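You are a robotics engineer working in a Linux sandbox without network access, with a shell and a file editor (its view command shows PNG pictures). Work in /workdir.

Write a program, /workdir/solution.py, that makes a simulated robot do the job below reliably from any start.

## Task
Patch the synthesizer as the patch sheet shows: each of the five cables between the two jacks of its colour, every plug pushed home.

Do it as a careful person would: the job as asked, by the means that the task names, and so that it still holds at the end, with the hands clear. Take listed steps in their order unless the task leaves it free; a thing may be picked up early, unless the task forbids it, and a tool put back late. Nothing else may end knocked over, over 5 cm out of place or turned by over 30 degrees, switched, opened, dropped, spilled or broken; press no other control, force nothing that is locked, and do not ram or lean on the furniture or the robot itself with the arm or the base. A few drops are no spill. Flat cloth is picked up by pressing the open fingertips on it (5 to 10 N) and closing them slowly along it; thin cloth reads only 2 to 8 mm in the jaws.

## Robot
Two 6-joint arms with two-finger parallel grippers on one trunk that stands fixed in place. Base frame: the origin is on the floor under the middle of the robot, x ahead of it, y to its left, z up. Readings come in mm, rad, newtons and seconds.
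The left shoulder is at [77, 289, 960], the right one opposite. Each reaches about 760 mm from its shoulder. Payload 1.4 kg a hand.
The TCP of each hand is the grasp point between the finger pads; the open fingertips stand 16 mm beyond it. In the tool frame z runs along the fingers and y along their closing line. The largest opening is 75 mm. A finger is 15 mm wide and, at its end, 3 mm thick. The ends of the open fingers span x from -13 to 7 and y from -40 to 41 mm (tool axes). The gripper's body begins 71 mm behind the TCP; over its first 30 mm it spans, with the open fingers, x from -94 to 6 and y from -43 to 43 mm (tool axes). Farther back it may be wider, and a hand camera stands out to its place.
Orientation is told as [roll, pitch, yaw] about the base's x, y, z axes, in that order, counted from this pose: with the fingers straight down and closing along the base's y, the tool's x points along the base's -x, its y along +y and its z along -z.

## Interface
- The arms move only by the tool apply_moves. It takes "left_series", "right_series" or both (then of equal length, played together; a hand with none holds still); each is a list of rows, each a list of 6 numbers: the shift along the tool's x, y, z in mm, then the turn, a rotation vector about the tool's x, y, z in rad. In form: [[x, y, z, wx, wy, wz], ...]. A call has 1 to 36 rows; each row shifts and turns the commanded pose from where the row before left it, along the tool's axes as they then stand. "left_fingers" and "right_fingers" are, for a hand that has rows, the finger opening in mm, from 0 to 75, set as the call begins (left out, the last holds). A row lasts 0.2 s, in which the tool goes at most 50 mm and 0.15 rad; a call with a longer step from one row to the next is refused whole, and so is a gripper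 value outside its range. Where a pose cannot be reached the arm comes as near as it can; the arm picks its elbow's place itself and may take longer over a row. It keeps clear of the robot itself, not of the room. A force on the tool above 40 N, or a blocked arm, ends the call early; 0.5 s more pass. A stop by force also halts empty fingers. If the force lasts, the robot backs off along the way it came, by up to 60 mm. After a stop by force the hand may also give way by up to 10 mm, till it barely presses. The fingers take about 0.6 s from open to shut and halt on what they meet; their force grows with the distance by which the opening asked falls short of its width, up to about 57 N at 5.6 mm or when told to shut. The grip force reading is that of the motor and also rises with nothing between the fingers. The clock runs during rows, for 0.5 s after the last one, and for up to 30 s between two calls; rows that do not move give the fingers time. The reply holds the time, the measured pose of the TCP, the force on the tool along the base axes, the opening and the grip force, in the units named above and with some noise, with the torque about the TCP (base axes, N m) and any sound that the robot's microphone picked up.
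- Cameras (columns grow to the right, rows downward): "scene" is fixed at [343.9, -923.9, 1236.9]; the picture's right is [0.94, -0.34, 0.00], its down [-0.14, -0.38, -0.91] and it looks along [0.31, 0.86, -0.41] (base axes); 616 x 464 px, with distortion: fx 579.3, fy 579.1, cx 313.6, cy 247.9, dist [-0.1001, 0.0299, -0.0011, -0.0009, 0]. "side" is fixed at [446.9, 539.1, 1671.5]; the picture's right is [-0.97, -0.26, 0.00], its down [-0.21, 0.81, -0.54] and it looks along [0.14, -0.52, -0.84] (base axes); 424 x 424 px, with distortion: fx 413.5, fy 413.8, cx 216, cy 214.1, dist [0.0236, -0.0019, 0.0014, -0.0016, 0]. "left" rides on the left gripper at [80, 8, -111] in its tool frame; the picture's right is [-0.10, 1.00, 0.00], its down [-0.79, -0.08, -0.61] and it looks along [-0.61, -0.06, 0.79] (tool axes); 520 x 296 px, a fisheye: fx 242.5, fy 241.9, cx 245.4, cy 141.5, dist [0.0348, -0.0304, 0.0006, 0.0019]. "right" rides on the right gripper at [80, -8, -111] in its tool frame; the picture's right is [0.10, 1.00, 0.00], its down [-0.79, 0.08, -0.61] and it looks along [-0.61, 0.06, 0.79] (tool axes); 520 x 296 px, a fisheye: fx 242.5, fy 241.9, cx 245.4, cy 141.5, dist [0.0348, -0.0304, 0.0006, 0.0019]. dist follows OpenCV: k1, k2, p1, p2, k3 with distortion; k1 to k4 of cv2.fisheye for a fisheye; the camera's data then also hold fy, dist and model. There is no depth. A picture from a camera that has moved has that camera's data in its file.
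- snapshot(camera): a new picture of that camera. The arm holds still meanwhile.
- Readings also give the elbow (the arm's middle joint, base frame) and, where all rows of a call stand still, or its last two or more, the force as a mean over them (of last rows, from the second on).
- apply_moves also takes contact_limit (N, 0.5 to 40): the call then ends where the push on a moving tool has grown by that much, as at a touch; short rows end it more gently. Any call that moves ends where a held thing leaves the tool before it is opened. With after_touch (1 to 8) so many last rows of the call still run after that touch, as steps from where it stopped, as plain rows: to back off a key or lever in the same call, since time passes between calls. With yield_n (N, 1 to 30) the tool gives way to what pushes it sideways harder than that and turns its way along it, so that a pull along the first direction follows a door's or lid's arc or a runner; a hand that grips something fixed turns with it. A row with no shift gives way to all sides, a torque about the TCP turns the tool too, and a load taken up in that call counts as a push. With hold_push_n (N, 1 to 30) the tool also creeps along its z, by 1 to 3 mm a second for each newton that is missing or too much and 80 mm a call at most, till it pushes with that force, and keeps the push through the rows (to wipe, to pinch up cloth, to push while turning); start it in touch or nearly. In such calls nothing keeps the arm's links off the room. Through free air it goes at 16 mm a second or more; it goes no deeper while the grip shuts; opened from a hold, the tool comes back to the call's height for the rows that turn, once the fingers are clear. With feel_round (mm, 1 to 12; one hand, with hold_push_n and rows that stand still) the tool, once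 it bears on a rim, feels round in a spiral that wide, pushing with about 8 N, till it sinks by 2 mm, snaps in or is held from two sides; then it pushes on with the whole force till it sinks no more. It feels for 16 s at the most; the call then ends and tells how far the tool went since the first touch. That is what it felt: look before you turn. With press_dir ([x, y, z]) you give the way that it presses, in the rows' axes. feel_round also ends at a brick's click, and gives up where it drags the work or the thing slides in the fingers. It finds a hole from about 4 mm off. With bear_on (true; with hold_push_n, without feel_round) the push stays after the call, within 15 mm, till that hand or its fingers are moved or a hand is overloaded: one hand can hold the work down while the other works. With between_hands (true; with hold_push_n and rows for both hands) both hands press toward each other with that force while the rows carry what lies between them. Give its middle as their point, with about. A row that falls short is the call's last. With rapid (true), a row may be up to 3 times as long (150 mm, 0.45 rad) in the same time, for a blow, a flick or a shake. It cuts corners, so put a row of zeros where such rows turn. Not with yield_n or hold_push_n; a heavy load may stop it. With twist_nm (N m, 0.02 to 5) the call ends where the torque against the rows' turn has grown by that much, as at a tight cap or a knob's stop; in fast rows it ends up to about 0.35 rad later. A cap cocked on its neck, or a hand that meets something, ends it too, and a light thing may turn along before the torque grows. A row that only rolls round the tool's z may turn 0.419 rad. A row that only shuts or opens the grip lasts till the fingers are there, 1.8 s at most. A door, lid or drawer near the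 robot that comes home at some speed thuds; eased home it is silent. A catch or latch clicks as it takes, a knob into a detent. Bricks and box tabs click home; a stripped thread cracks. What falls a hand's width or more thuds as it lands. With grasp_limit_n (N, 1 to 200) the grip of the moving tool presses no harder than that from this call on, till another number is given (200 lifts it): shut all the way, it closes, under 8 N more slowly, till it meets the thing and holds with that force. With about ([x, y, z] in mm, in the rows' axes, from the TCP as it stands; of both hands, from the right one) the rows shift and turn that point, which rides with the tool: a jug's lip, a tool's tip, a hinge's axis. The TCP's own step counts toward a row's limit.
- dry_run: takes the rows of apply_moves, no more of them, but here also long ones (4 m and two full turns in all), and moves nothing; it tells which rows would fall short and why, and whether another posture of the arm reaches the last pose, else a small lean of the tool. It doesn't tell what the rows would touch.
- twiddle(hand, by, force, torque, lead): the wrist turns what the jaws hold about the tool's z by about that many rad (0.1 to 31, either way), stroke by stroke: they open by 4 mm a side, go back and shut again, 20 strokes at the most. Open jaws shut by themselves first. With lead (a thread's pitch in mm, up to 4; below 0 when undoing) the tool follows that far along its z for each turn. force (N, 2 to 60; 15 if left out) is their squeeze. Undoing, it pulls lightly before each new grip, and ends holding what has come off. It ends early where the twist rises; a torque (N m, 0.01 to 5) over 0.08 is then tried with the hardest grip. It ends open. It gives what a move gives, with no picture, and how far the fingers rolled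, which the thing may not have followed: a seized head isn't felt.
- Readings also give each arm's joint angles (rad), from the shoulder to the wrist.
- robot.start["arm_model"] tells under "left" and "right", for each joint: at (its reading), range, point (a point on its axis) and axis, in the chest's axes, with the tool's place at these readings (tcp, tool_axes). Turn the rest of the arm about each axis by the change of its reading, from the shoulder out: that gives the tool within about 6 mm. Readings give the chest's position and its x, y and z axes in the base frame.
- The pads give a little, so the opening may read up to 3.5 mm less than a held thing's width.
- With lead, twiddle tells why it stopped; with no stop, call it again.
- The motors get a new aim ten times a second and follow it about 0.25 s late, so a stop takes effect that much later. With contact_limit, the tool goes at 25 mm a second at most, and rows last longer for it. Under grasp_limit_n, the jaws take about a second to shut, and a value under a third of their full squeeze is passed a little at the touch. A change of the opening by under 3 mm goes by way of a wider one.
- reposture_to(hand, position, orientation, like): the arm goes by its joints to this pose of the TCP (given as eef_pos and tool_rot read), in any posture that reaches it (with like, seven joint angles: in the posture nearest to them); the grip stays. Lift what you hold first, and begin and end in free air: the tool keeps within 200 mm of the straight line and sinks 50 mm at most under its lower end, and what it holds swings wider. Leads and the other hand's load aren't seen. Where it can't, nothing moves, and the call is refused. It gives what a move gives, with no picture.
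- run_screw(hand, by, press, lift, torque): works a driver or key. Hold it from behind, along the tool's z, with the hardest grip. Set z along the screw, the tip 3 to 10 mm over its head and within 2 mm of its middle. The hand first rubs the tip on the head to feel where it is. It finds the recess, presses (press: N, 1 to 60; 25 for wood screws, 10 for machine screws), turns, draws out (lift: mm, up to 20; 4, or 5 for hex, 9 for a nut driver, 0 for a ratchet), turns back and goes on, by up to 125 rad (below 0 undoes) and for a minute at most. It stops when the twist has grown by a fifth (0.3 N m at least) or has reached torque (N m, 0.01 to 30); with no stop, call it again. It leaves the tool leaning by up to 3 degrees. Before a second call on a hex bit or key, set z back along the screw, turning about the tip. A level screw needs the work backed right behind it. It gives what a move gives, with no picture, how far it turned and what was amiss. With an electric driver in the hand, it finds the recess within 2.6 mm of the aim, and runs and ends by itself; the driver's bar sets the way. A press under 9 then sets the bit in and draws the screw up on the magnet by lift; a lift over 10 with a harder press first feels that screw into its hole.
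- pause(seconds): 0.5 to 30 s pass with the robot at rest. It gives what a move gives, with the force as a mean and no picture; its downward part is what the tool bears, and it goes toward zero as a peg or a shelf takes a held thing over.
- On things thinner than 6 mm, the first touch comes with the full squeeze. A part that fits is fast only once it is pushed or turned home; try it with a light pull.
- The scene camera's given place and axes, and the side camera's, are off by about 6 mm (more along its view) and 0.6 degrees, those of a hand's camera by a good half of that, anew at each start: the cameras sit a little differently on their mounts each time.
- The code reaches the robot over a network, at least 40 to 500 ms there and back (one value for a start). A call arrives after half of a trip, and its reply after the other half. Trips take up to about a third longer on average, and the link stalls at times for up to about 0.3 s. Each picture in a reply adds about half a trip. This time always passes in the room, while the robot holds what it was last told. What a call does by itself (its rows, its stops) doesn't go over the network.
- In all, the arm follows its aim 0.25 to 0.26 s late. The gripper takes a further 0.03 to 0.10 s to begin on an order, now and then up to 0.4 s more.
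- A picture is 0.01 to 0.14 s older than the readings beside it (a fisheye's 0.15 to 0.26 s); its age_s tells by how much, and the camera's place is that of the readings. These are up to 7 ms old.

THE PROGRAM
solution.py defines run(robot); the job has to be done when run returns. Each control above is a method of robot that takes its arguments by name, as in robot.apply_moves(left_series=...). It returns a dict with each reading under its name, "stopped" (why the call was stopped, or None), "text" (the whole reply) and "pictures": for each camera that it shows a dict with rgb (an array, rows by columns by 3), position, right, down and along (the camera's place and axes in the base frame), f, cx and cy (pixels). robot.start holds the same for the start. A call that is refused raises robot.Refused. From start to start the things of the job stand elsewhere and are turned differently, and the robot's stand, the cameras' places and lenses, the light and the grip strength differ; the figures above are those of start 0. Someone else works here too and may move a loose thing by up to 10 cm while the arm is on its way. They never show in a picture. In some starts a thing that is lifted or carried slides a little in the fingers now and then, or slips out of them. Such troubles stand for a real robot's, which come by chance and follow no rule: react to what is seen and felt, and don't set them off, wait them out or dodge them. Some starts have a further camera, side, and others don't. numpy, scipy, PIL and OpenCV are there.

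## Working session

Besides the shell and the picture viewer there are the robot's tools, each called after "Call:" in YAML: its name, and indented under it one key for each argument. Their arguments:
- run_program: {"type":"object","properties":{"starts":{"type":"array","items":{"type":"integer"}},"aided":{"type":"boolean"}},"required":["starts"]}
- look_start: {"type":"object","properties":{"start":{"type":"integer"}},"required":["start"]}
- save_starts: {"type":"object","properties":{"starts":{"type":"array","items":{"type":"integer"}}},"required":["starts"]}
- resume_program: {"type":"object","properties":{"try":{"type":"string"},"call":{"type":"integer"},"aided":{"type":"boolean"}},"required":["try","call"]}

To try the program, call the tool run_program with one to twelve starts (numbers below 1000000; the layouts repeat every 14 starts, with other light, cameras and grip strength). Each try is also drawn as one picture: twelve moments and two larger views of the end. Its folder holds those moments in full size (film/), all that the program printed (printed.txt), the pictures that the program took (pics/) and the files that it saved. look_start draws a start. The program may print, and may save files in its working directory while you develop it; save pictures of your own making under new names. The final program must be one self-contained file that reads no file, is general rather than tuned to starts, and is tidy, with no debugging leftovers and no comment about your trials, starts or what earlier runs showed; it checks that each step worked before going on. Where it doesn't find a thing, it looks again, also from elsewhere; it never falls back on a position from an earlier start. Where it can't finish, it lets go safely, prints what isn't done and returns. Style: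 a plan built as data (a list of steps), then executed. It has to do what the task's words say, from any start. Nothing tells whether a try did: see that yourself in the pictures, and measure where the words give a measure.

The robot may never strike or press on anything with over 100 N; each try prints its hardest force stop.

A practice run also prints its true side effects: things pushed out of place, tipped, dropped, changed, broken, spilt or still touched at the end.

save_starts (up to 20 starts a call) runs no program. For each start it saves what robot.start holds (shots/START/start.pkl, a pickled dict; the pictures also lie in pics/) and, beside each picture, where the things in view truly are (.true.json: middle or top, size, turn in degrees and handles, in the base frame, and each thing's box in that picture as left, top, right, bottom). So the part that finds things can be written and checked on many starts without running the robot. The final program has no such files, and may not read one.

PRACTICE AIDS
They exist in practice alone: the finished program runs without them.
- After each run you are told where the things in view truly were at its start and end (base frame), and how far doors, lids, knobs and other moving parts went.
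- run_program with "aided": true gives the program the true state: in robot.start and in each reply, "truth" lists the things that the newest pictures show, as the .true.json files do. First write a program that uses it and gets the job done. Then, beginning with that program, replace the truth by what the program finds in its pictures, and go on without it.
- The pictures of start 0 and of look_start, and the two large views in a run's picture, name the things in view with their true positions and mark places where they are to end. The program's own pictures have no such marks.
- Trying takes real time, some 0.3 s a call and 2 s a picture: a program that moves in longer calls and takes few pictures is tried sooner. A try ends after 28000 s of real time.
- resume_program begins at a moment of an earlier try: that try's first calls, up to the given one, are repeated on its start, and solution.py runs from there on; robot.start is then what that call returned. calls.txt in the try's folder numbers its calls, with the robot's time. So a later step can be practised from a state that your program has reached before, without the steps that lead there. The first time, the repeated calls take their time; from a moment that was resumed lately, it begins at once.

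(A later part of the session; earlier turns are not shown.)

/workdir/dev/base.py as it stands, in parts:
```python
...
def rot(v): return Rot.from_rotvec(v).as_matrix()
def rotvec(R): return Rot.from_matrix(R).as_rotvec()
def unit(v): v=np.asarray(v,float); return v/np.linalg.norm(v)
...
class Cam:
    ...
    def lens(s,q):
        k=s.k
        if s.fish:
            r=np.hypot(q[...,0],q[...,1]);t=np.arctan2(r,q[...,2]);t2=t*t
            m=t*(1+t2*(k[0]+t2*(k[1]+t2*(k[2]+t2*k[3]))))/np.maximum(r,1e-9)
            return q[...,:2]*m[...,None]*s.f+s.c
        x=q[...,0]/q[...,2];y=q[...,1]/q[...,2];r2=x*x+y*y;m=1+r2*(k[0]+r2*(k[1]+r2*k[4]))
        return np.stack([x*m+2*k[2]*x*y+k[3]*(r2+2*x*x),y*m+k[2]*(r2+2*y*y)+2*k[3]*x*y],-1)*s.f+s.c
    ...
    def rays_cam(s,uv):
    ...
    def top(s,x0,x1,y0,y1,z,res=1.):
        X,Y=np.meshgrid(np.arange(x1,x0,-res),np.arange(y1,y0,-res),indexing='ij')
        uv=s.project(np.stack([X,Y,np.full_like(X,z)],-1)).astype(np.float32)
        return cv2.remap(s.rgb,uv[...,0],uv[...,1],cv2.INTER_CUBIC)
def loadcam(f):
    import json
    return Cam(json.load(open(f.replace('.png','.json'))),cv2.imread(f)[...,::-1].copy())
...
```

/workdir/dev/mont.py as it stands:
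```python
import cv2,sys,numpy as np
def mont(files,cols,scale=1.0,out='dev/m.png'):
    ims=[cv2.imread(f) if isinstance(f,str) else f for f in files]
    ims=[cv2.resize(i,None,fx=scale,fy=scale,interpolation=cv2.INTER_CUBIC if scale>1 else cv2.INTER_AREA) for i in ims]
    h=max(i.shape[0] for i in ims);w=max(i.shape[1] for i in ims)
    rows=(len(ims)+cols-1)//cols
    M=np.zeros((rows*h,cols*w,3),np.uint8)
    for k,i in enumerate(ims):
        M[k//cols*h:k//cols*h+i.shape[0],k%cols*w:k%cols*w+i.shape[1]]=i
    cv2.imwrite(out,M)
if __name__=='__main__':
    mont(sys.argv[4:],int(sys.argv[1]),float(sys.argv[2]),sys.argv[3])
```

Call:
run_program:
  starts: [0]

```text
start 0: the program ran to its end; ended at 44 s after 42 calls; force stops 0; side effects: none; picture: runs/003_start0/film.png
truly, at the start (base frame, mm): red patch cable middle [582.0, 330.0, 746.0]; red patch plug middle [473.0, 352.0, 750.0], turned -90.0 degrees; red patch plug middle [473.0, 308.0, 750.0], turned -90.0 degrees; yellow patch cable middle [582.0, 235.0, 746.0]; yellow patch plug middle [473.0, 257.0, 750.0], turned -90.0 degrees; yellow patch plug middle [473.0, 213.0, 750.0], turned -90.0 degrees; green patch cable middle [582.0, -245.0, 746.0]; green patch plug middle [473.0, -223.0, 750.0], turned -90.0 degrees; green patch plug middle [473.0, -267.0, 750.0], turned -90.0 degrees; blue patch cable middle [582.0, -340.0, 746.0]; blue patch plug middle [473.0, -318.0, 750.0], turned -90.0 degrees; blue patch plug middle [473.0, -362.0, 750.0], turned -90.0 degrees; purple patch cable middle [713.0, 24.0, 746.0]; purple patch plug middle [691.0, -85.0, 750.0], turned 0.0 degrees; purple patch plug middle [735.0, -85.0, 750.0], turned 0.0 degrees; desk synthesizer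 middle [528.0, -5.0, 777.0], turned -90.0 degrees
truly, at the end (base frame, mm): red patch cable middle [582.0, 330.0, 746.0]; red patch plug middle [473.0, 352.0, 750.0], turned -90.0 degrees; red patch plug middle [473.0, 308.0, 750.0], turned -90.0 degrees; yellow patch cable middle [582.0, 235.0, 746.0]; yellow patch plug middle [473.0, 257.0, 750.0], turned -90.0 degrees; yellow patch plug middle [473.0, 213.0, 750.0], turned -90.0 degrees; green patch cable middle [582.0, -245.0, 746.0]; green patch plug middle [473.0, -223.0, 750.0], turned -90.0 degrees; green patch plug middle [473.0, -267.0, 750.0], turned -90.0 degrees; blue patch cable middle [582.0, -340.0, 746.0]; blue patch plug middle [473.0, -318.0, 750.0], turned -90.0 degrees; blue patch plug middle [473.0, -362.0, 750.0], turned -90.0 degrees; purple patch cable middle [713.0, 24.0, 746.0]; purple patch plug middle [691.0, -85.0, 750.0], turned 0.0 degrees; purple patch plug middle [735.0, -85.0, 750.0], turned 0.0 degrees; desk synthesizer middle [528.0, -5.0, 777.0], turned -90.0 degrees
480. -100.  860.] err [ -43.1 -110.3    1.4] rot [-0.06 -2.7  -2.46] F [0.5 0.1 0. ] w 23.9 None
(np.float64(64.59214026387156), np.float64(0.4585610541811833))
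right t 18.1 cmd [ 480. -170.  880.] err [ -44.5 -111.2    1.9] rot [ 0.3  -3.26 -3.17] F [-1.3  0.3  0. ] w 23.9 None
(np.float64(81.94532760439063), np.float64(0.6043948524687461))
right t 21.1 cmd [ 460. -250.  800.] err [ -44.9 -110.4    2. ] rot [ 0.55 -3.4  -2.79] F [-2.2  0.5 -0.1] w 23.9 None
(np.float64(48.5069012178987), np.float64(0.35289681921339855))
right t 22.6 cmd [ 460. -300.  790.] err [ -47.1 -109.5    2.1] rot [ 0.33 -3.8  -3.15] F [-2.4  1.3  0.8] w 23.9 None
right t 24.6 cmd [ 400. -350. 1000.] err [ -61.2 -108.1   -5.1] rot [ 0.15 -2.99 -3.2 ] F [-0.6  0.3 -1.2] w 23.9 None
(np.float64(-26.37053091185021), None)
left t 26.4 cmd [420.  80. 980.] err [-49.9 116.5   6.8] rot [-0.38 -4.78  4.12] F [-2.3  1.  -1.6] w 24.2 None
(np.float64(4.335587477094975), np.float64(-0.022862138842514534))
left t 27.8 cmd [450.  60. 900.] err [-43.2 117.6   9.3] rot [-0.49 -4.39  4.39] F [ 1.9 -0.4 -0.1] w 24.2 None
(np.float64(35.399349551597595), np.float64(0.37049013813603593))
left t 29.3 cmd [470. 100. 860.] err [-44.  119.1  10.9] rot [-0.05 -4.36  4.57] F [ 2.1 -0.3  0.3] w 24.2 None
(np.float64(21.908839033858044), np.float64(0.4645005867748224))
left t 31.1 cmd [500.  20. 880.] err [-40.2 120.5  14.8] rot [-0.57 -4.26  4.28] F [2.  0.2 0.5] w 24.2 None
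(np.float64(68.0558750917757), np.float64(0.8673550471408127))
left t 32.8 cmd [520.  60. 850.] err [-41.2 122.   16.2] rot [-0.49 -4.06  3.98] F [-0.4  0.3 -0.2] w 24.2 None
(np.float64(99.70087593936557), np.float64(1.3209535317914771))
left t 34.8 cmd [520. -20. 850.] err [-34.7 123.7  18.3] rot [-0.3  -4.4   4.62] F [-0.8 -0.1  1.6] w 24.2 None
(np.float64(214.5015450839095), np.float64(0.9200245463388792))
left t 36.5 cmd [480. 100. 860.] err [-44.6 119.2  10. ] rot [-0.05 -4.31  4.07] F [ 1.1 -0.5 -0.5] w 24.2 None
(np.float64(64.59214026387156), np.float64(0.4585610541811833))
left t 39.7 cmd [480. 170. 880.] err [-50.1 118.8  13.1] rot [-0.78 -4.43  4.58] F [-1.9 -0.6 -0.3] w 24.2 None
(np.float64(79.3135135798401), np.float64(0.595720163966776))
left t 42.7 cmd [460. 230. 800.] err [-49.1 117.9  12.3] rot [-0.52 -4.55  4.27] F [-1.4  0.8  0.2] w 24.2 None
(np.float64(48.5069012178987), np.float64(0.35289681921339855))
left t 44.2 cmd [460. 300. 790.] err [-52.3 116.2  11. ] rot [-0.76 -4.84  4.8 ] F [-3.  -0.1  0.2] w 24.2 None
```

```bash
cd /workdir; head -8 runs/003_start0/printed.txt; python3 dev/mont.py 4 0.9 dev/m.png $(ls runs/003_start0/pics/*png | tail -20)
```

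```text
left t 2.2 cmd [ 300.  350. 1000.] err [ 1.3  0.  -0.1] rot [ 0.17 -0.17  0.4 ] F [-1.8 -0.6 -1.1] w 75.0 None
(np.float64(-18.348505891957416), None)
right t 4.6 cmd [ 420. -100.  980.] err [ -46.9 -110.    -0.2] rot [ 0.17 -3.83 -3.07] F [-3.3 -1.5 -1.7] w 23.9 None
(np.float64(4.335587477094975), np.float64(-0.022862138842514534))
right t 6.1 cmd [450. -60. 900.] err [ -43.  -110.7    2.3] rot [ 0.19 -3.22 -3.02] F [-0.2  0.1 -0.5] w 23.9 None
(np.float64(35.399349551597595), np.float64(0.37049013813603593))
right t 7.5 cmd [ 470. -100.  860.] err [ -41.  -112.2    2.6] rot [-0.15 -3.19 -3.37] F [1.  1.4 0.8] w 23.9 None
(np.float64(21.908839033858044), np.float64(0.4645005867748224))
```

View /workdir/dev/m.png

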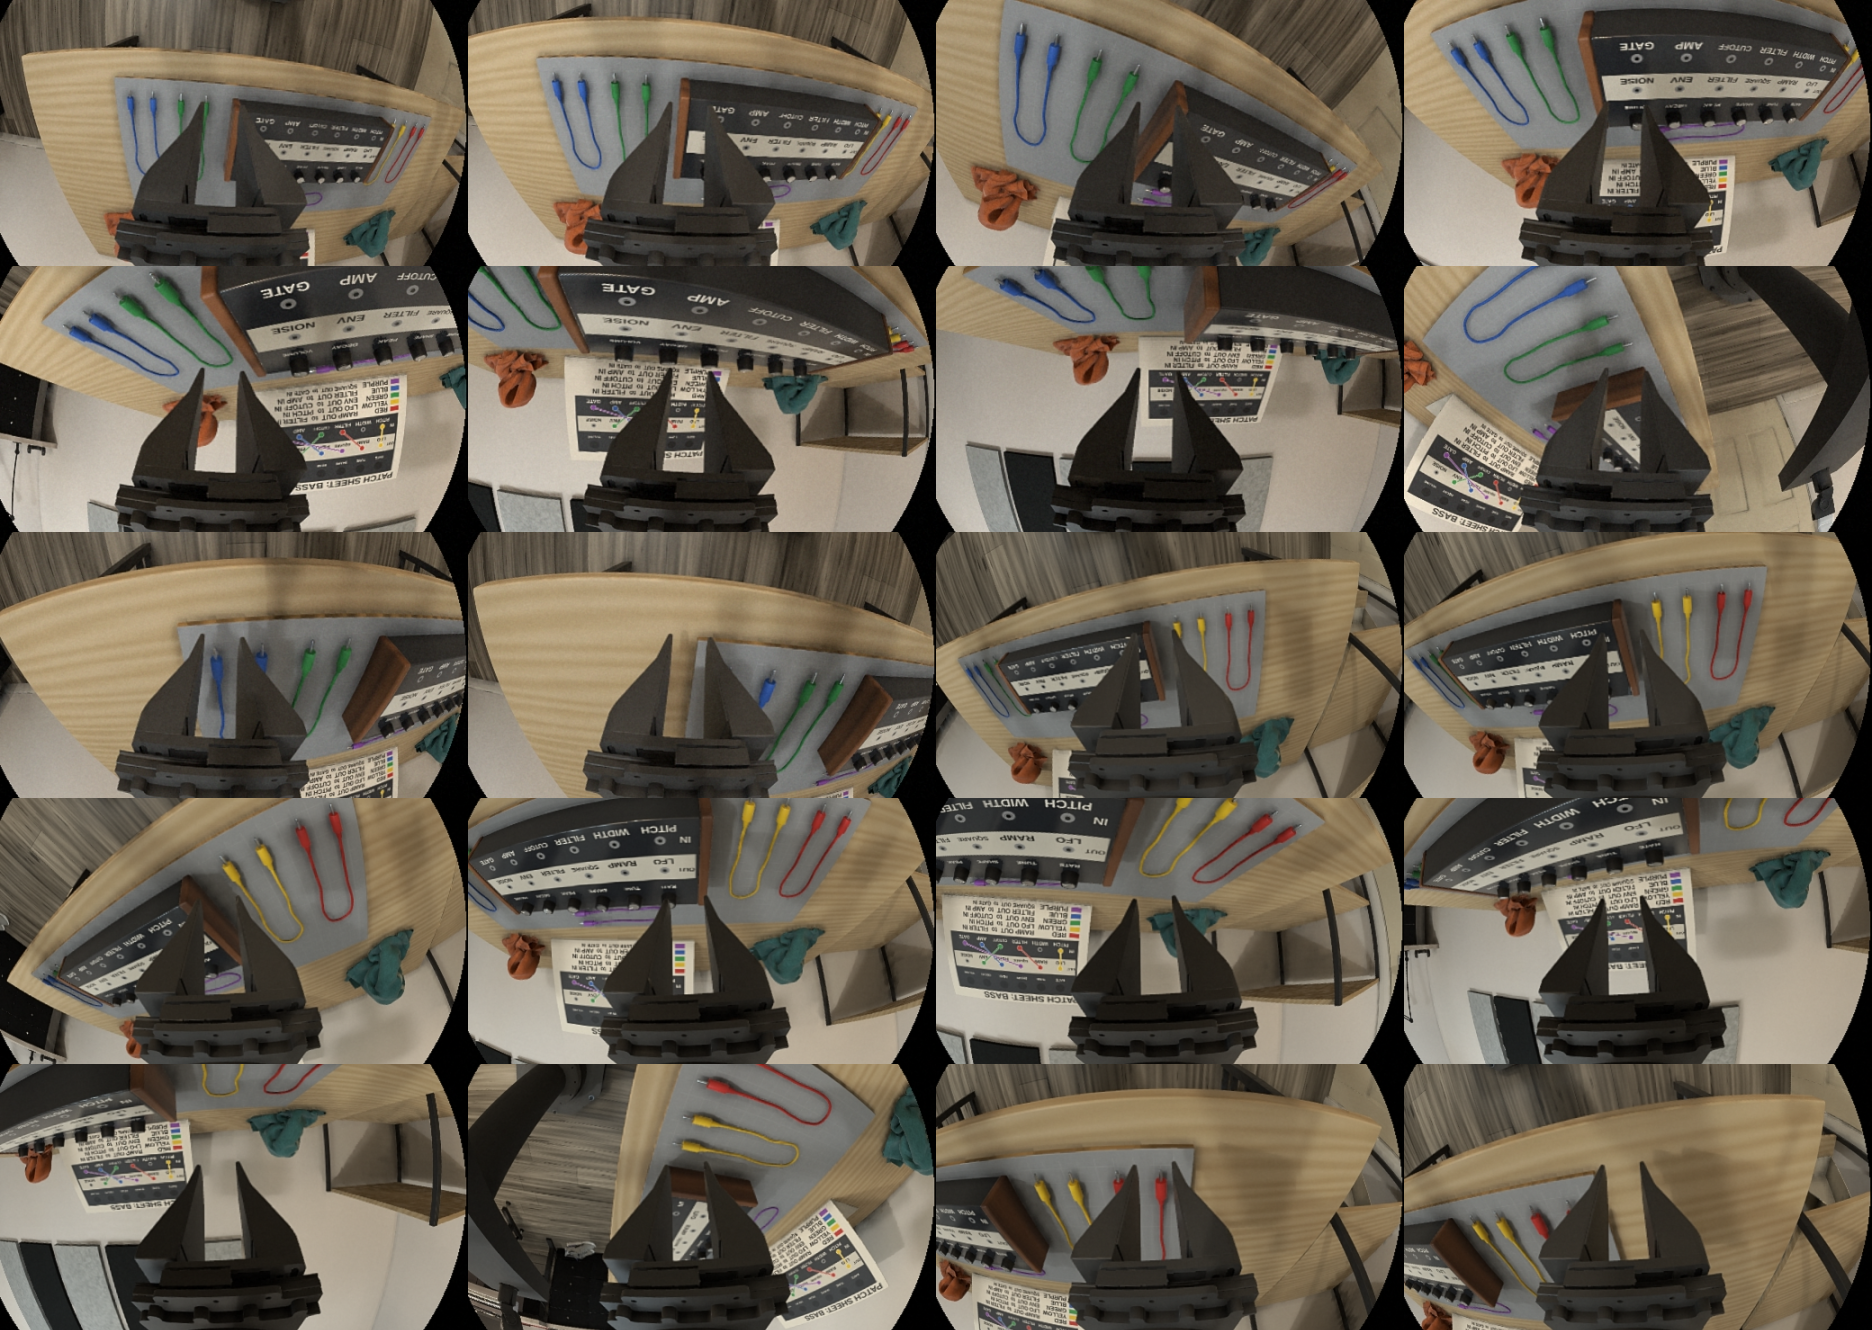

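```bash
cd /workdir/dev; cat > t2.py <<'E'
from base import *
from mont import mont
import glob
fs=sorted(glob.glob('../runs/003_start0/pics/*png'))
fs=[f for f in fs if '000_scene' in f or '000_side' in f]+[fs[4+i] for i in (1,3,4,5,13,14)]+['../runs/002_start0/pics/007_right.png','../runs/002_start0/pics/009_right.png']
ims=[]
for f in fs:
    c=loadcam(f); im=c.top(428,628,-205,195,788,0.5)[...,::-1].copy()
    cv2.rectangle(im,(int((195-167)*2),int((628-605)*2)),(int((195+177)*2),int((628-451)*2)),(0,255,0))
    cv2.putText(im,f[-14:],(5,15),0,.5,(255,255,0))
    ims.append(im)
mont(ims,2,1)
E
mkdir -p dev; sed -i "s#out='dev/m.png'#out='/workdir/dev/m.png'#" mont.py; rmdir dev; python3 t2.py
```

```text
(no output)
```

View /workdir/dev/m.png

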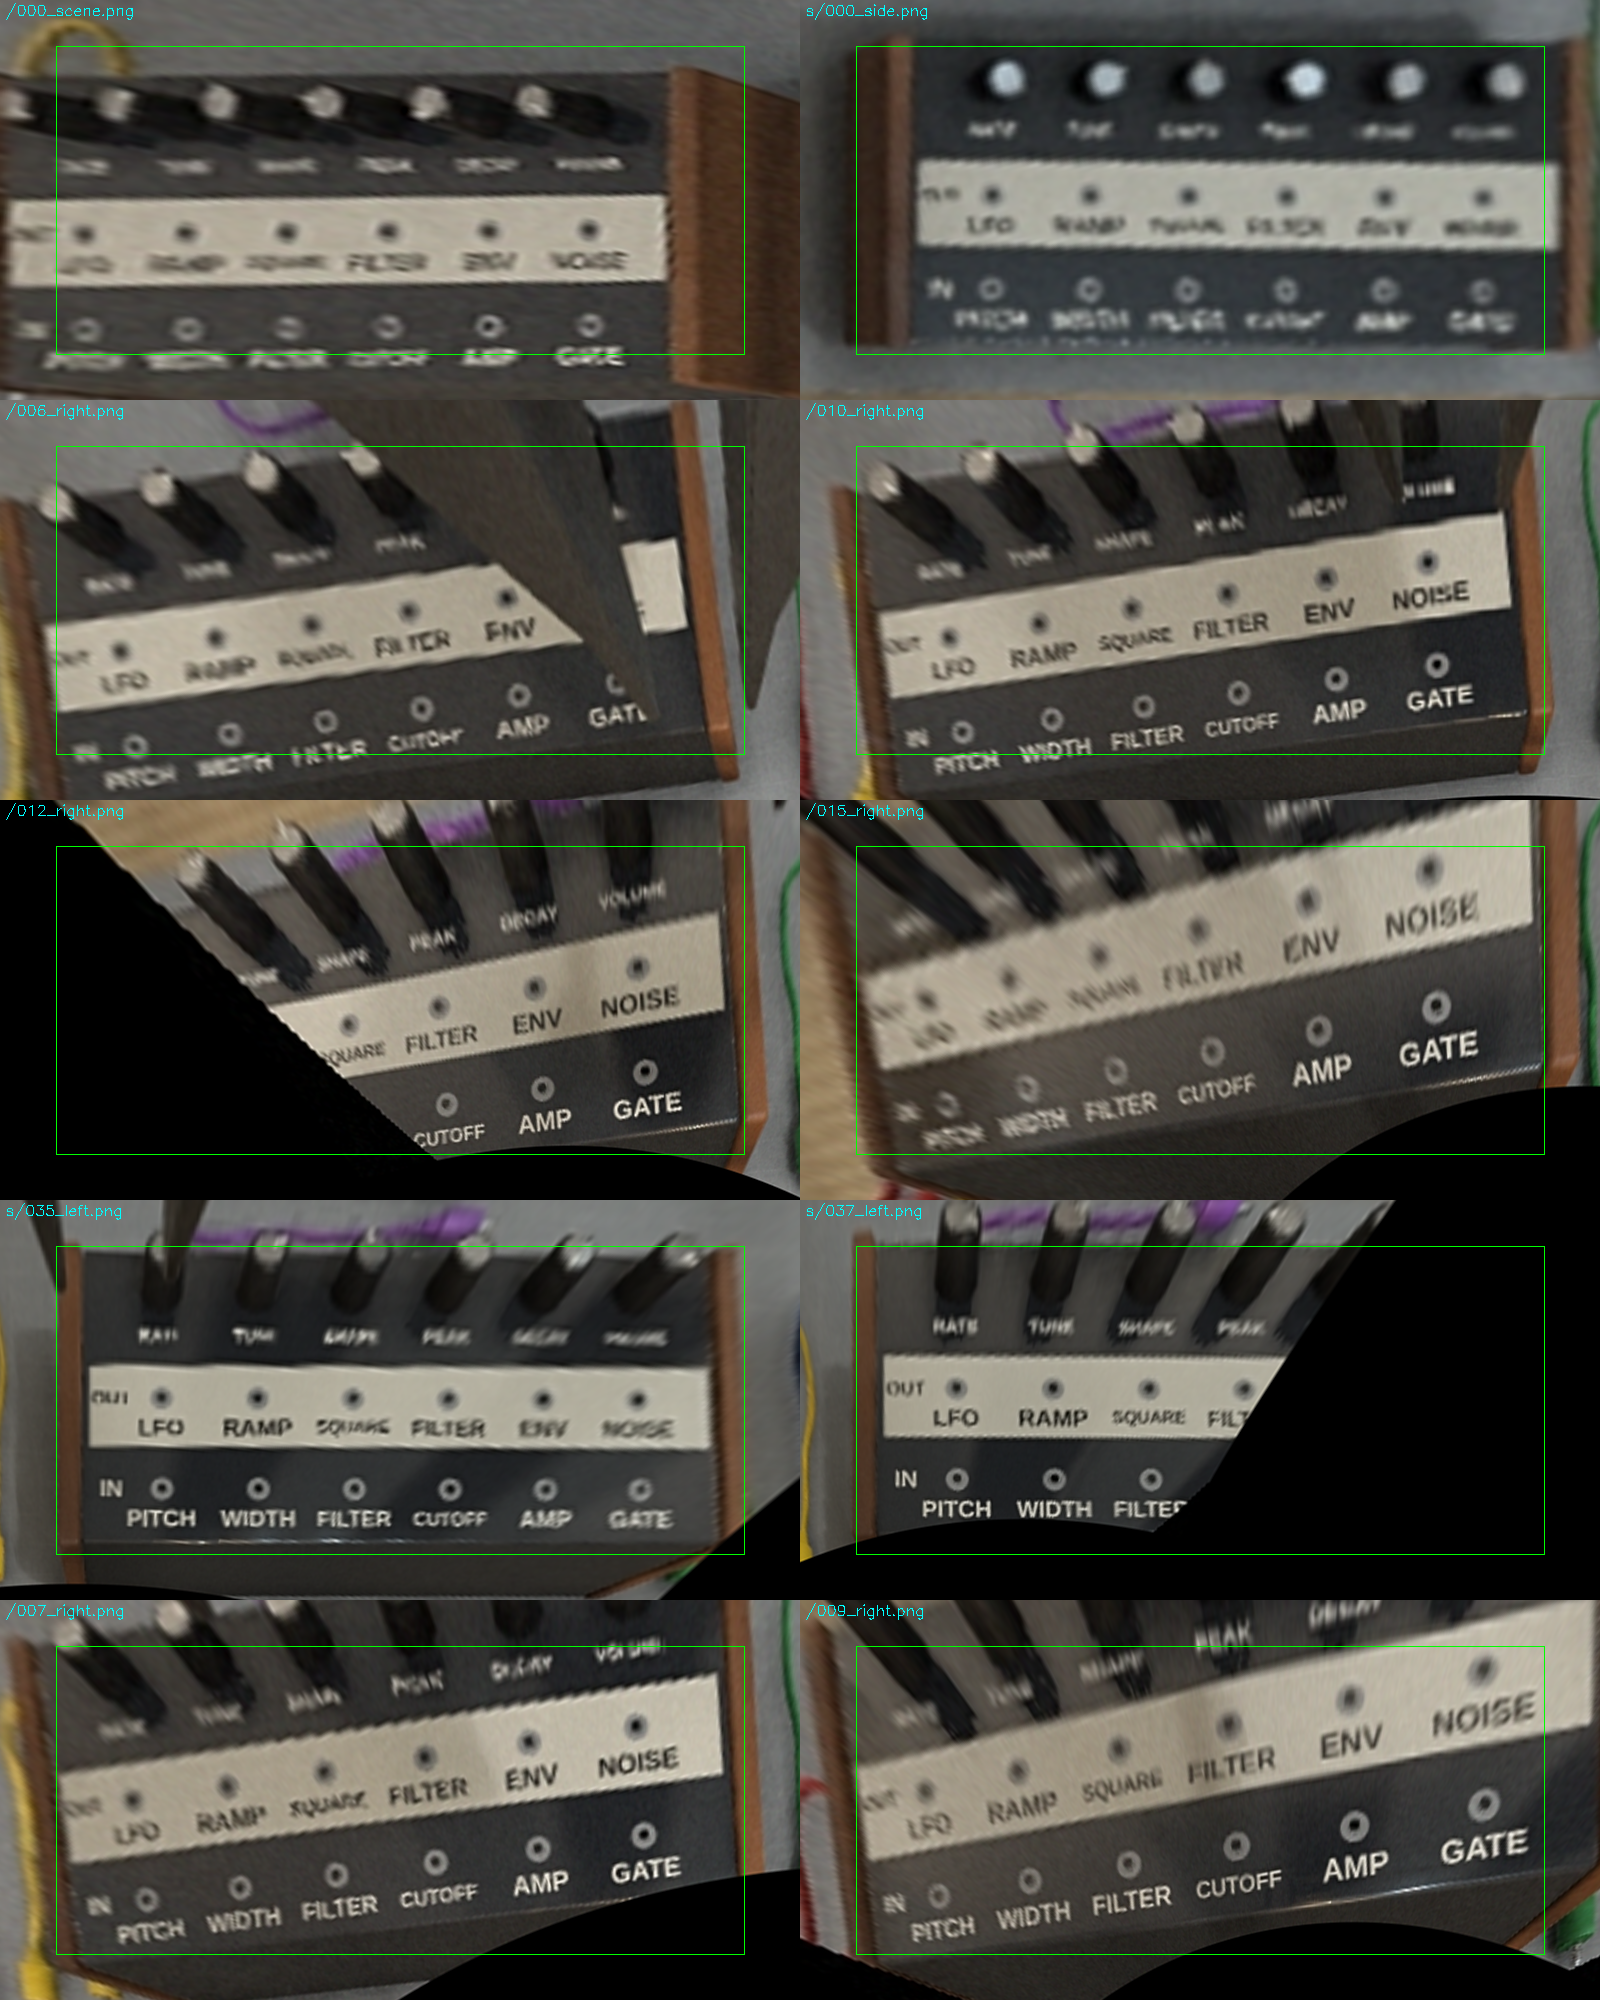

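```bash
cd /workdir/dev; cat > reg.py <<'E'
from base import *
PITCH=50.;ROWX={'OUT':2.,'IN':-46.}
TX=(-78.,45.);TY=(-165.,165.);TRES=0.5
def tgrid(res=TRES):
    return np.meshgrid(np.arange(TX[0],TX[1],res),np.arange(TY[0],TY[1],res),indexing='ij')
def drawn(strip=(-24,19,-162,162)):
    X,Y=tgrid(); T=np.full(X.shape,0.15,np.float32); K=np.ones(X.shape,np.float32)
    T[(X>strip[0])&(X<strip[1])&(Y>strip[2])&(Y<strip[3])]=0.9
    K[(np.abs(Y)>150)|(X>27)|(X<-55)]=0
    dy=(Y+3*PITCH)%PITCH-PITCH/2
    for row,x in ROWX.items():
        r=np.hypot(X-x,dy); ok=np.abs(Y)<150
        T[(r<5.5)&ok]=0.5; T[(r<2.2)&ok]=0.02
        lab=(np.abs(X-x+15)<5.5)&(np.abs(dy)<21)&ok
        T[(np.abs(X-x+15)<3.5)&(np.abs(dy)<15)&ok]=0.55
        K[lab]=0
    K[(Y>135)&((np.abs(X-2)<7)|(np.abs(X+46)<7))]=0
    return T,K
_rays={}
def raytab(cam,ss=2):
    key=(tuple(cam.f),tuple(cam.c),cam.rgb.shape,ss)
    if key not in _rays:
        h,w=cam.rgb.shape[:2]
        u,v=np.meshgrid((np.arange(w*ss)+.5)/ss-.5,(np.arange(h*ss)+.5)/ss-.5)
        _rays[key]=cam.rays_cam(np.stack([u,v],-1)).astype(np.float32)
    return _rays[key]
def render(cam,R,p,T,K,box,ss=3):
    x0,y0,x1,y1=box
    r=raytab(cam,ss)[y0*ss:y1*ss,x0*ss:x1*ss]@R.T.astype(np.float32)
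    t=-p[2]/np.minimum(r[...,2],-1e-3)
    X=(p[0]+t*r[...,0]).astype(np.float32);Y=(p[1]+t*r[...,1]).astype(np.float32)
    m=cv2.remap(np.dstack([T,K]),(Y-TY[0])/TRES,(X-TX[0])/TRES,cv2.INTER_LINEAR)
    m=cv2.resize(np.dstack([m,X,Y]),(x1-x0,y1-y0),interpolation=cv2.INTER_AREA)
    return m[...,0],m[...,1],m[...,2],m[...,3]
def grey(cam): return cam.rgb.astype(np.float32).mean(-1)/255
def coarse(cam,R,p,T,K,reach=60,yaws=range(-15,16,3),scales=(0.92,1,1.08),res=2.):
    "R,p: camera in panel frame"
    g=np.arange(-190-reach,190+reach,res);X,Y=np.meshgrid(g,g,indexing='ij')
    t=cv2.resize(T,None,fx=TRES/res,fy=TRES/res,interpolation=cv2.INTER_AREA)
    best=(-1,)
    G=grey(cam)
    for s in scales:
      for a in yaws:
        A=rot([0,0,np.radians(a)]); R2=A@R; p2=A@p*s
        X,Y=np.meshgrid(np.arange(TX[0]-reach,TX[1]+reach,res)+res/2,np.arange(TY[0]-reach,TY[1]+reach,res)+res/2,indexing='ij')
        uv=cam.lens((np.stack([X,Y,0*X],-1)-p2)@R2).astype(np.float32)
        top=cv2.remap(G,uv[...,0],uv[...,1],cv2.INTER_LINEAR,borderValue=0.25)
        c=cv2.matchTemplate(top,t,cv2.TM_CCOEFF_NORMED)
        i,j=np.unravel_index(c.argmax(),c.shape)
        if c[i,j]>best[0]: best=(c[i,j],R2,p2-[i*res-reach,j*res-reach,0])
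    return best
def refine(cam,R,p,T,K,blurs=(3,3,3,2,2,2,1,1,1,0.6,0.6,0.6,0.6),dbg=False):
    G=grey(cam);h,w=G.shape
    f=cam.rgb.astype(np.float32);f=cv2.GaussianBlur(f,(0,0),1)
    X,Y=tgrid(8.);uv=cam.lens((np.stack([X,Y,0*X],-1)-p)@R).reshape(-1,2)
    x0,y0=np.maximum(uv.min(0)-20,0).astype(int);x1,y1=np.minimum(uv.max(0)+20,[w,h]).astype(int)
    box=(x0,y0,x1,y1);G=G[y0:y1,x0:x1]
    free=(cv2.erode(cam.rgb.max(-1),np.ones((5,5)))[y0:y1,x0:x1]>6)
    for b in blurs:
        M,V,X,Y=render(cam,R,p,T,K,box)
        M=cv2.GaussianBlur(M,(0,0),0.6)
        V=((V>0.97)&free).astype(np.float32);n=cv2.GaussianBlur(V,(0,0),b)+1e-6
        Mb=cv2.GaussianBlur(M*V,(0,0),b)/n;Gb=cv2.GaussianBlur(G*V,(0,0),b)/n
        gy,gx=np.gradient(M);gx=cv2.GaussianBlur(gx*V,(0,0),b)/n;gy=cv2.GaussianBlur(gy*V,(0,0),b)/n
        ok=V>0
        P=np.stack([X[ok],Y[ok],0*X[ok]],-1).astype(float);q=(P-p)@R
        u0=cam.lens(q);D=np.stack([(cam.lens(q+e*0.01)-u0)/0.01 for e in np.eye(3)],-1)
        gq=gx[ok][:,None]*D[:,0]+gy[ok][:,None]*D[:,1]
        gw=gq@R.T
        J=np.c_[gw,np.cross(P-p,gw)]
        cell=(np.clip((P[:,1]+150)//50,0,5)*2+(P[:,0]>-22)).astype(int)
        m=Mb[ok];g=Gb[ok];W=np.ones(len(m))
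        for it in range(4):
            S=lambda v:np.bincount(cell,W*v,12)
            n0=S(1)+1e-9;mm=S(m)/n0;gm=S(g)/n0;dm=m-mm[cell];dg=g-gm[cell]
            gain=S(dm*dg)/(S(dm*dm)+1e-6);g0=np.median(gain[n0>30]);gain=np.clip(gain,0.5*g0,2*g0)
            res=dg/gain[cell]-dm
            sc=max(0.03,1.5*np.median(np.abs(res)));W=1/(1+(res/(2*sc))**2)**2
        Jc=J-np.stack([S(J[:,k])/n0 for k in range(6)],-1)[cell]
        H=Jc.T@(Jc*W[:,None]);d=np.linalg.solve(H+1e-6*np.diag([1,1,1,1e4,1e4,1e4]),Jc.T@(W*res))
        p=p+d[:3];R=rot(d[3:])@R
    return R,p,sc,np.sqrt(np.diag(np.linalg.inv(H)))*sc
def rect(cam,R,p,z=0,res=TRES):
    X,Y=tgrid(res);uv=cam.lens((np.stack([X,Y,0*X+z],-1)-p)@R).astype(np.float32)
    return cv2.remap(cam.rgb,uv[...,0],uv[...,1],cv2.INTER_CUBIC)
E
cat > t3.py <<'E'
from reg import *
from mont import mont
import glob
fs=sorted(glob.glob('../runs/003_start0/pics/*png'))
fs=[f for f in fs if '000_scene' in f or '000_side' in f]+[fs[4+i] for i in (1,3,4,5,13,14)]+['../runs/002_start0/pics/007_right.png','../runs/002_start0/pics/009_right.png']
T,K=drawn();ims=[];O=np.array([528,-5,794.]);out={}
for f in fs:
    c=loadcam(f);t0=time.time()
    sc,R,p=coarse(c,c.R,c.p-O,T,K);t1=time.time()
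    R,p,s,sd=refine(c,R,p,T,K);out[f]=(R,p)
    print(f[-14:],'%.2f %.3f'%(sc,s),p+O-c.p,np.degrees(rotvec(R@c.R.T)),sd[:3],'%.2f %.2f'%(t1-t0,time.time()-t1))
    im=rect(c,R,p)[...,::-1].copy()
    for x in ROWX.values():
        for j in range(6): cv2.circle(im,(int((PITCH*(j-2.5)-TY[0])*2),int((x-TX[0])*2)),1,(0,0,255),-1)
    for x in(-24,19): cv2.line(im,(0,int((x-TX[0])*2)),(660,int((x-TX[0])*2)),(0,255,0))
    ims.append(im[::-1,::-1])
mont(ims,2,1.2);pickle.dump(out,open('poses.pkl','wb'))
E
python3 t3.py
```

```text
/000_scene.png 0.94 0.030 [  9.34 -30.41  14.34] [-0.36  0.29 -0.59] [0.77 0.78 1.39] 0.07 1.54
s/000_side.png 0.92 0.030 [12.23 31.21 16.71] [-0.31  1.05  0.25] [5.35 1.36 2.04] 0.07 0.85
/006_right.png 0.76 0.034 [-8.62  0.08 10.89] [ 0.79  1.52 -6.92] [0.22 0.27 0.49] 0.08 0.31
/010_right.png 0.84 0.030 [-4.56 -0.4   5.23] [ 2.8   1.97 -5.46] [0.09 0.13 0.16] 0.08 0.21
/012_right.png 0.56 0.033 [ 0.07 -0.    0.32] [ 4.    0.76 -4.13] [0.07 0.11 0.1 ] 0.08 0.19
/015_right.png 0.71 0.071 [-38.03  61.22  18.22] [ -1.31   4.01 -15.4 ] [0.19 0.39 0.21] 0.08 0.24
s/035_left.png 0.92 0.030 [-9.07  9.17  8.68] [-0.51 -0.95 -0.32] [0.11 0.15 0.21] 0.08 0.18
s/037_left.png 0.66 0.030 [-11.86   4.39   7.71] [-0.24 -0.65 -0.08] [0.1  0.14 0.15] 0.08 0.13
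/007_right.png 0.82 0.030 [-7.94 -1.45  2.55] [ 2.93  2.75 -4.67] [0.07 0.12 0.12] 0.08 0.24
/009_right.png 0.74 0.072 [-2.83 42.65 -1.97] [ 0.65  1.87 -9.57] [0.07 0.19 0.1 ] 0.09 0.31
```

View /workdir/dev/m.png

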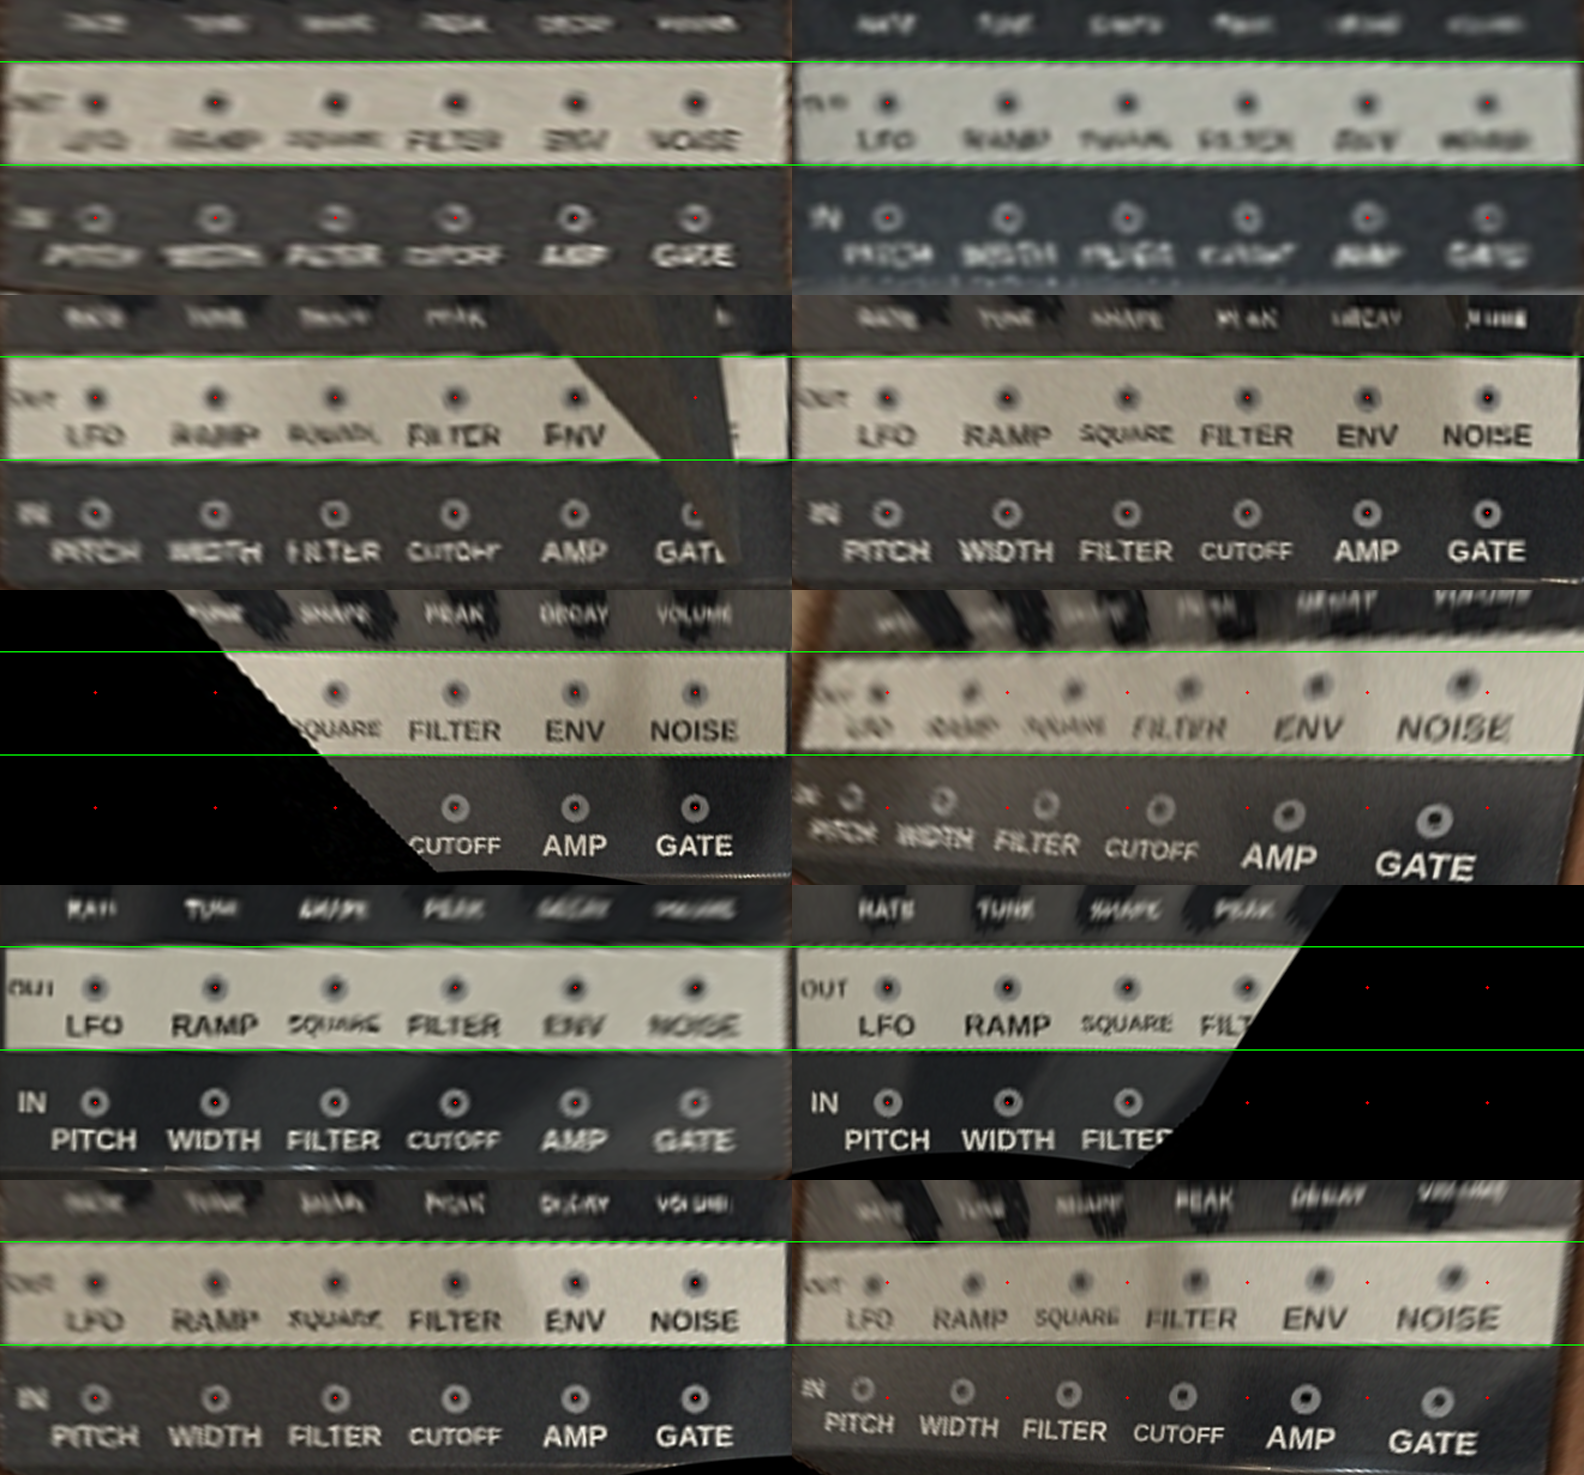

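```bash
cd /workdir/dev; cat > t4.py <<'E'
from reg import *
from mont import mont
from scipy.optimize import least_squares
from scipy import ndimage as ndi
P=pickle.load(open('poses.pkl','rb'))
ims=[]
S=0.96
for f,(R,p) in P.items():
    if not any(k in f for k in('006','010','012','035','037')): continue
    c=loadcam(f);c.R=R;c.p=p*S+[528,-5,790]
    right='right' in f
    y1=-160 if right else 390
    im=c.top(420,540,y1-240,y1,750,1/3)[...,::-1].copy()
    for y in (352,308,257,213,-223,-267,-318,-362):
        cv2.rectangle(im,(int((y1-y-6)*3),(540-497)*3),(int((y1-y+6)*3),(540-449)*3),(255,255,255))
    ims.append(im)
mont(ims,2,1)
E
python3 t4.py
```

```text
(no output)
```

View /workdir/dev/m.png

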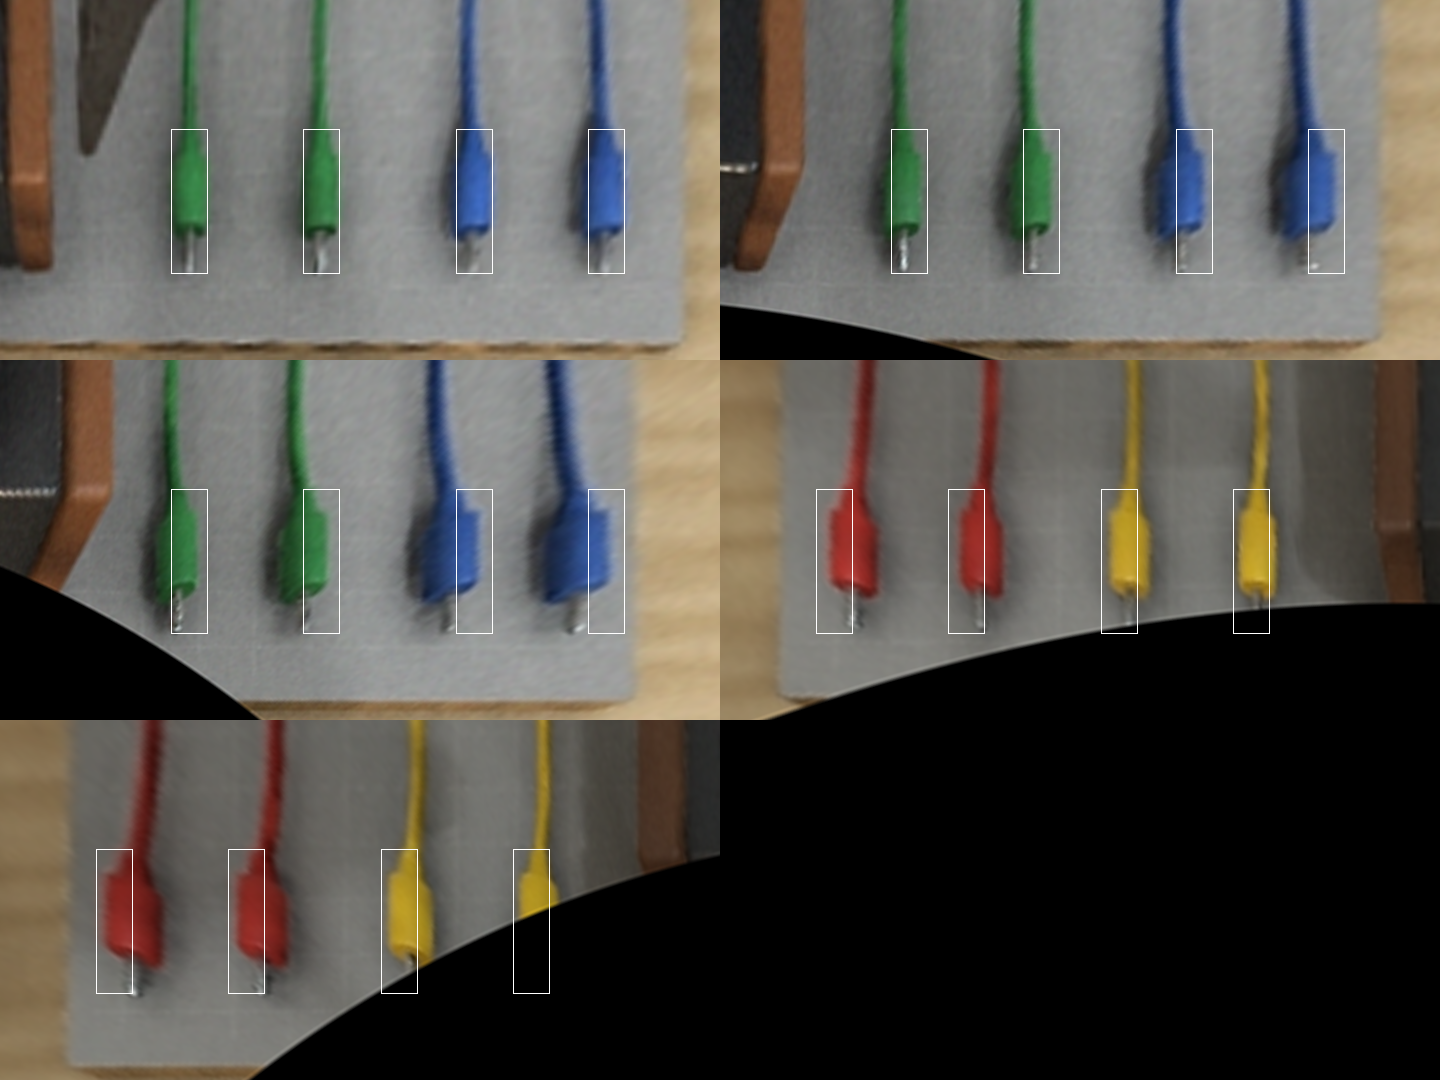

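```bash
cd /workdir/dev; cat > t5.py <<'E'
from reg import *
import reg
from mont import mont
from scipy.optimize import least_squares
from scipy import ndimage as ndi
P=pickle.load(open('poses.pkl','rb'))
S=0.96
obs=[]
for f,(R,p) in P.items():
    if not any(k in f for k in('006','010','012','035','037')): continue
    c=loadcam(f);c.R=R;c.p=p*S+[528,-5,794]
    for y in ((-223,-267,-318,-362) if 'right' in f else (352,308,257,213)):
        im=c.top(450,500,y-18,y+18,750,.25).astype(float)
        ch=im.max(-1)-im.min(-1); 
        if (im.max(-1)<3).mean()>0.02: continue
        m=ch>0.4*np.percentile(ch,95)
        m=ndi.binary_opening(m,np.ones((30,30)))
        i,j=ndi.center_of_mass(m); Q=np.array([500-i*.25,y+18-j*.25,750])
        obs.append((p,unit(Q-c.p),y)); print(f[-13:],y,Q)
def res(x):
    o=[]
    for p,r,y in obs:
        c=p*x[0]+[528,-5,x[1]];Q=c+r*(750-c[2])/r[2];o+=[Q[1]-y,Q[0]-x[2]]
    return o
s=least_squares(res,[0.96,794,477]);print(s.x,s.x[0]*50,np.std(s.fun))
# profiles
acc=[]
for f,(R,p) in P.items():
    if any(k in f for k in('010','035','007')):
        acc.append(rect(loadcam(f),R,p).astype(float).mean(-1))
A=np.mean(acc,0);X,Y=tgrid()
pr=A[:,(np.abs((Y[0]+150)%50)<2)&(np.abs(Y[0])<120)].mean(1)
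for a,b in((-30,-18),(13,25)):
    k=(X[:,0]>a)&(X[:,0]<b);g=np.abs(np.gradient(pr))[k]**2;print('edge',(g*X[k,0]).sum()/g.sum()*S)
pr=A[(X[:,0]>9)&(X[:,0]<16)].mean(0);print(np.c_[Y[0]*S,pr][:14].T,np.c_[Y[0]*S,pr][-14:].T)
for x in (2,-46):
    B=np.mean([A[int((x-TX[0])*2)-18:int((x-TX[0])*2)+19,int((50*(j-2.5)-TY[0])*2)-18:int((50*(j-2.5)-TY[0])*2)+19] for j in range(6)],0)
    print(B[:,18].astype(int));print(B[18].astype(int))
E
python3 t5.py
```

```text
006_right.png -223 [ 479.62 -224.27  750.  ]
006_right.png -267 [ 480.32 -268.6   750.  ]
006_right.png -318 [ 479.53 -320.01  750.  ]
006_right.png -362 [ 479.91 -364.53  750.  ]
010_right.png -223 [ 479.81 -223.03  750.  ]
010_right.png -267 [ 480.59 -266.98  750.  ]
010_right.png -318 [ 480.73 -318.13  750.  ]
010_right.png -362 [ 481.14 -362.03  750.  ]
012_right.png -223 [ 480.63 -222.37  750.  ]
012_right.png -267 [ 481.15 -266.01  750.  ]
012_right.png -318 [ 481.68 -316.69  750.  ]
012_right.png -362 [ 481.55 -360.51  750.  ]
/035_left.png 352 [481.77 349.95 750.  ]
/035_left.png 308 [481.36 306.3  750.  ]
/037_left.png 352 [480.22 351.95 750.  ]
/037_left.png 308 [480.01 307.71 750.  ]
[  0.95 795.97 482.54] 47.692623715947796 0.8903354559976998
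edge -23.03760964004562
edge 17.940240302100147
[[-158.4  -157.92 -157.44 -156.96 -156.48 -156.   -155.52 -155.04 -154.56 -154.08 -153.6  -153.12 -152.64 -152.16]
 [  42.61   47.62   59.61   77.68  102.79  132.82  160.54  175.59  179.42  179.23  179.34  180.1   180.72  181.19]] [[151.68 152.16 152.64 153.12 153.6  154.08 154.56 155.04 155.52 156.   156.48 156.96 157.44 157.92]
 [163.65 164.01 164.05 162.79 160.42 155.28 147.9  138.02 120.27 101.48  83.53  72.6   63.4   55.61]]
[170 169 167 163 156 146 135 127 121 116 110 102  89  74  60  47  37  31  29  33  41  54  69  85 100 112 119 127 136 145 153 160 164 165 165 164 164]
[163 164 164 163 160 155 147 138 129 121 115 107  96  84  68  52  40  32  29  30  36  48  63  80  96 107 115 124 132 140 149 157 161 163 164 164 164]
[ 47  47  46  47  56  74  97 117 130 134 129 119 104  87  67  49  36  29  25  25  32  48  69  93 113 126 130 123 106  85  65  52  46  45  46  48  48]
[ 49  48  48  50  54  65  80  98 115 124 125 121 111  95  73  52  36  28  25  26  31  42  61  84 104 118 124 123 114  99  81  66  55  50  48  48  48]
```

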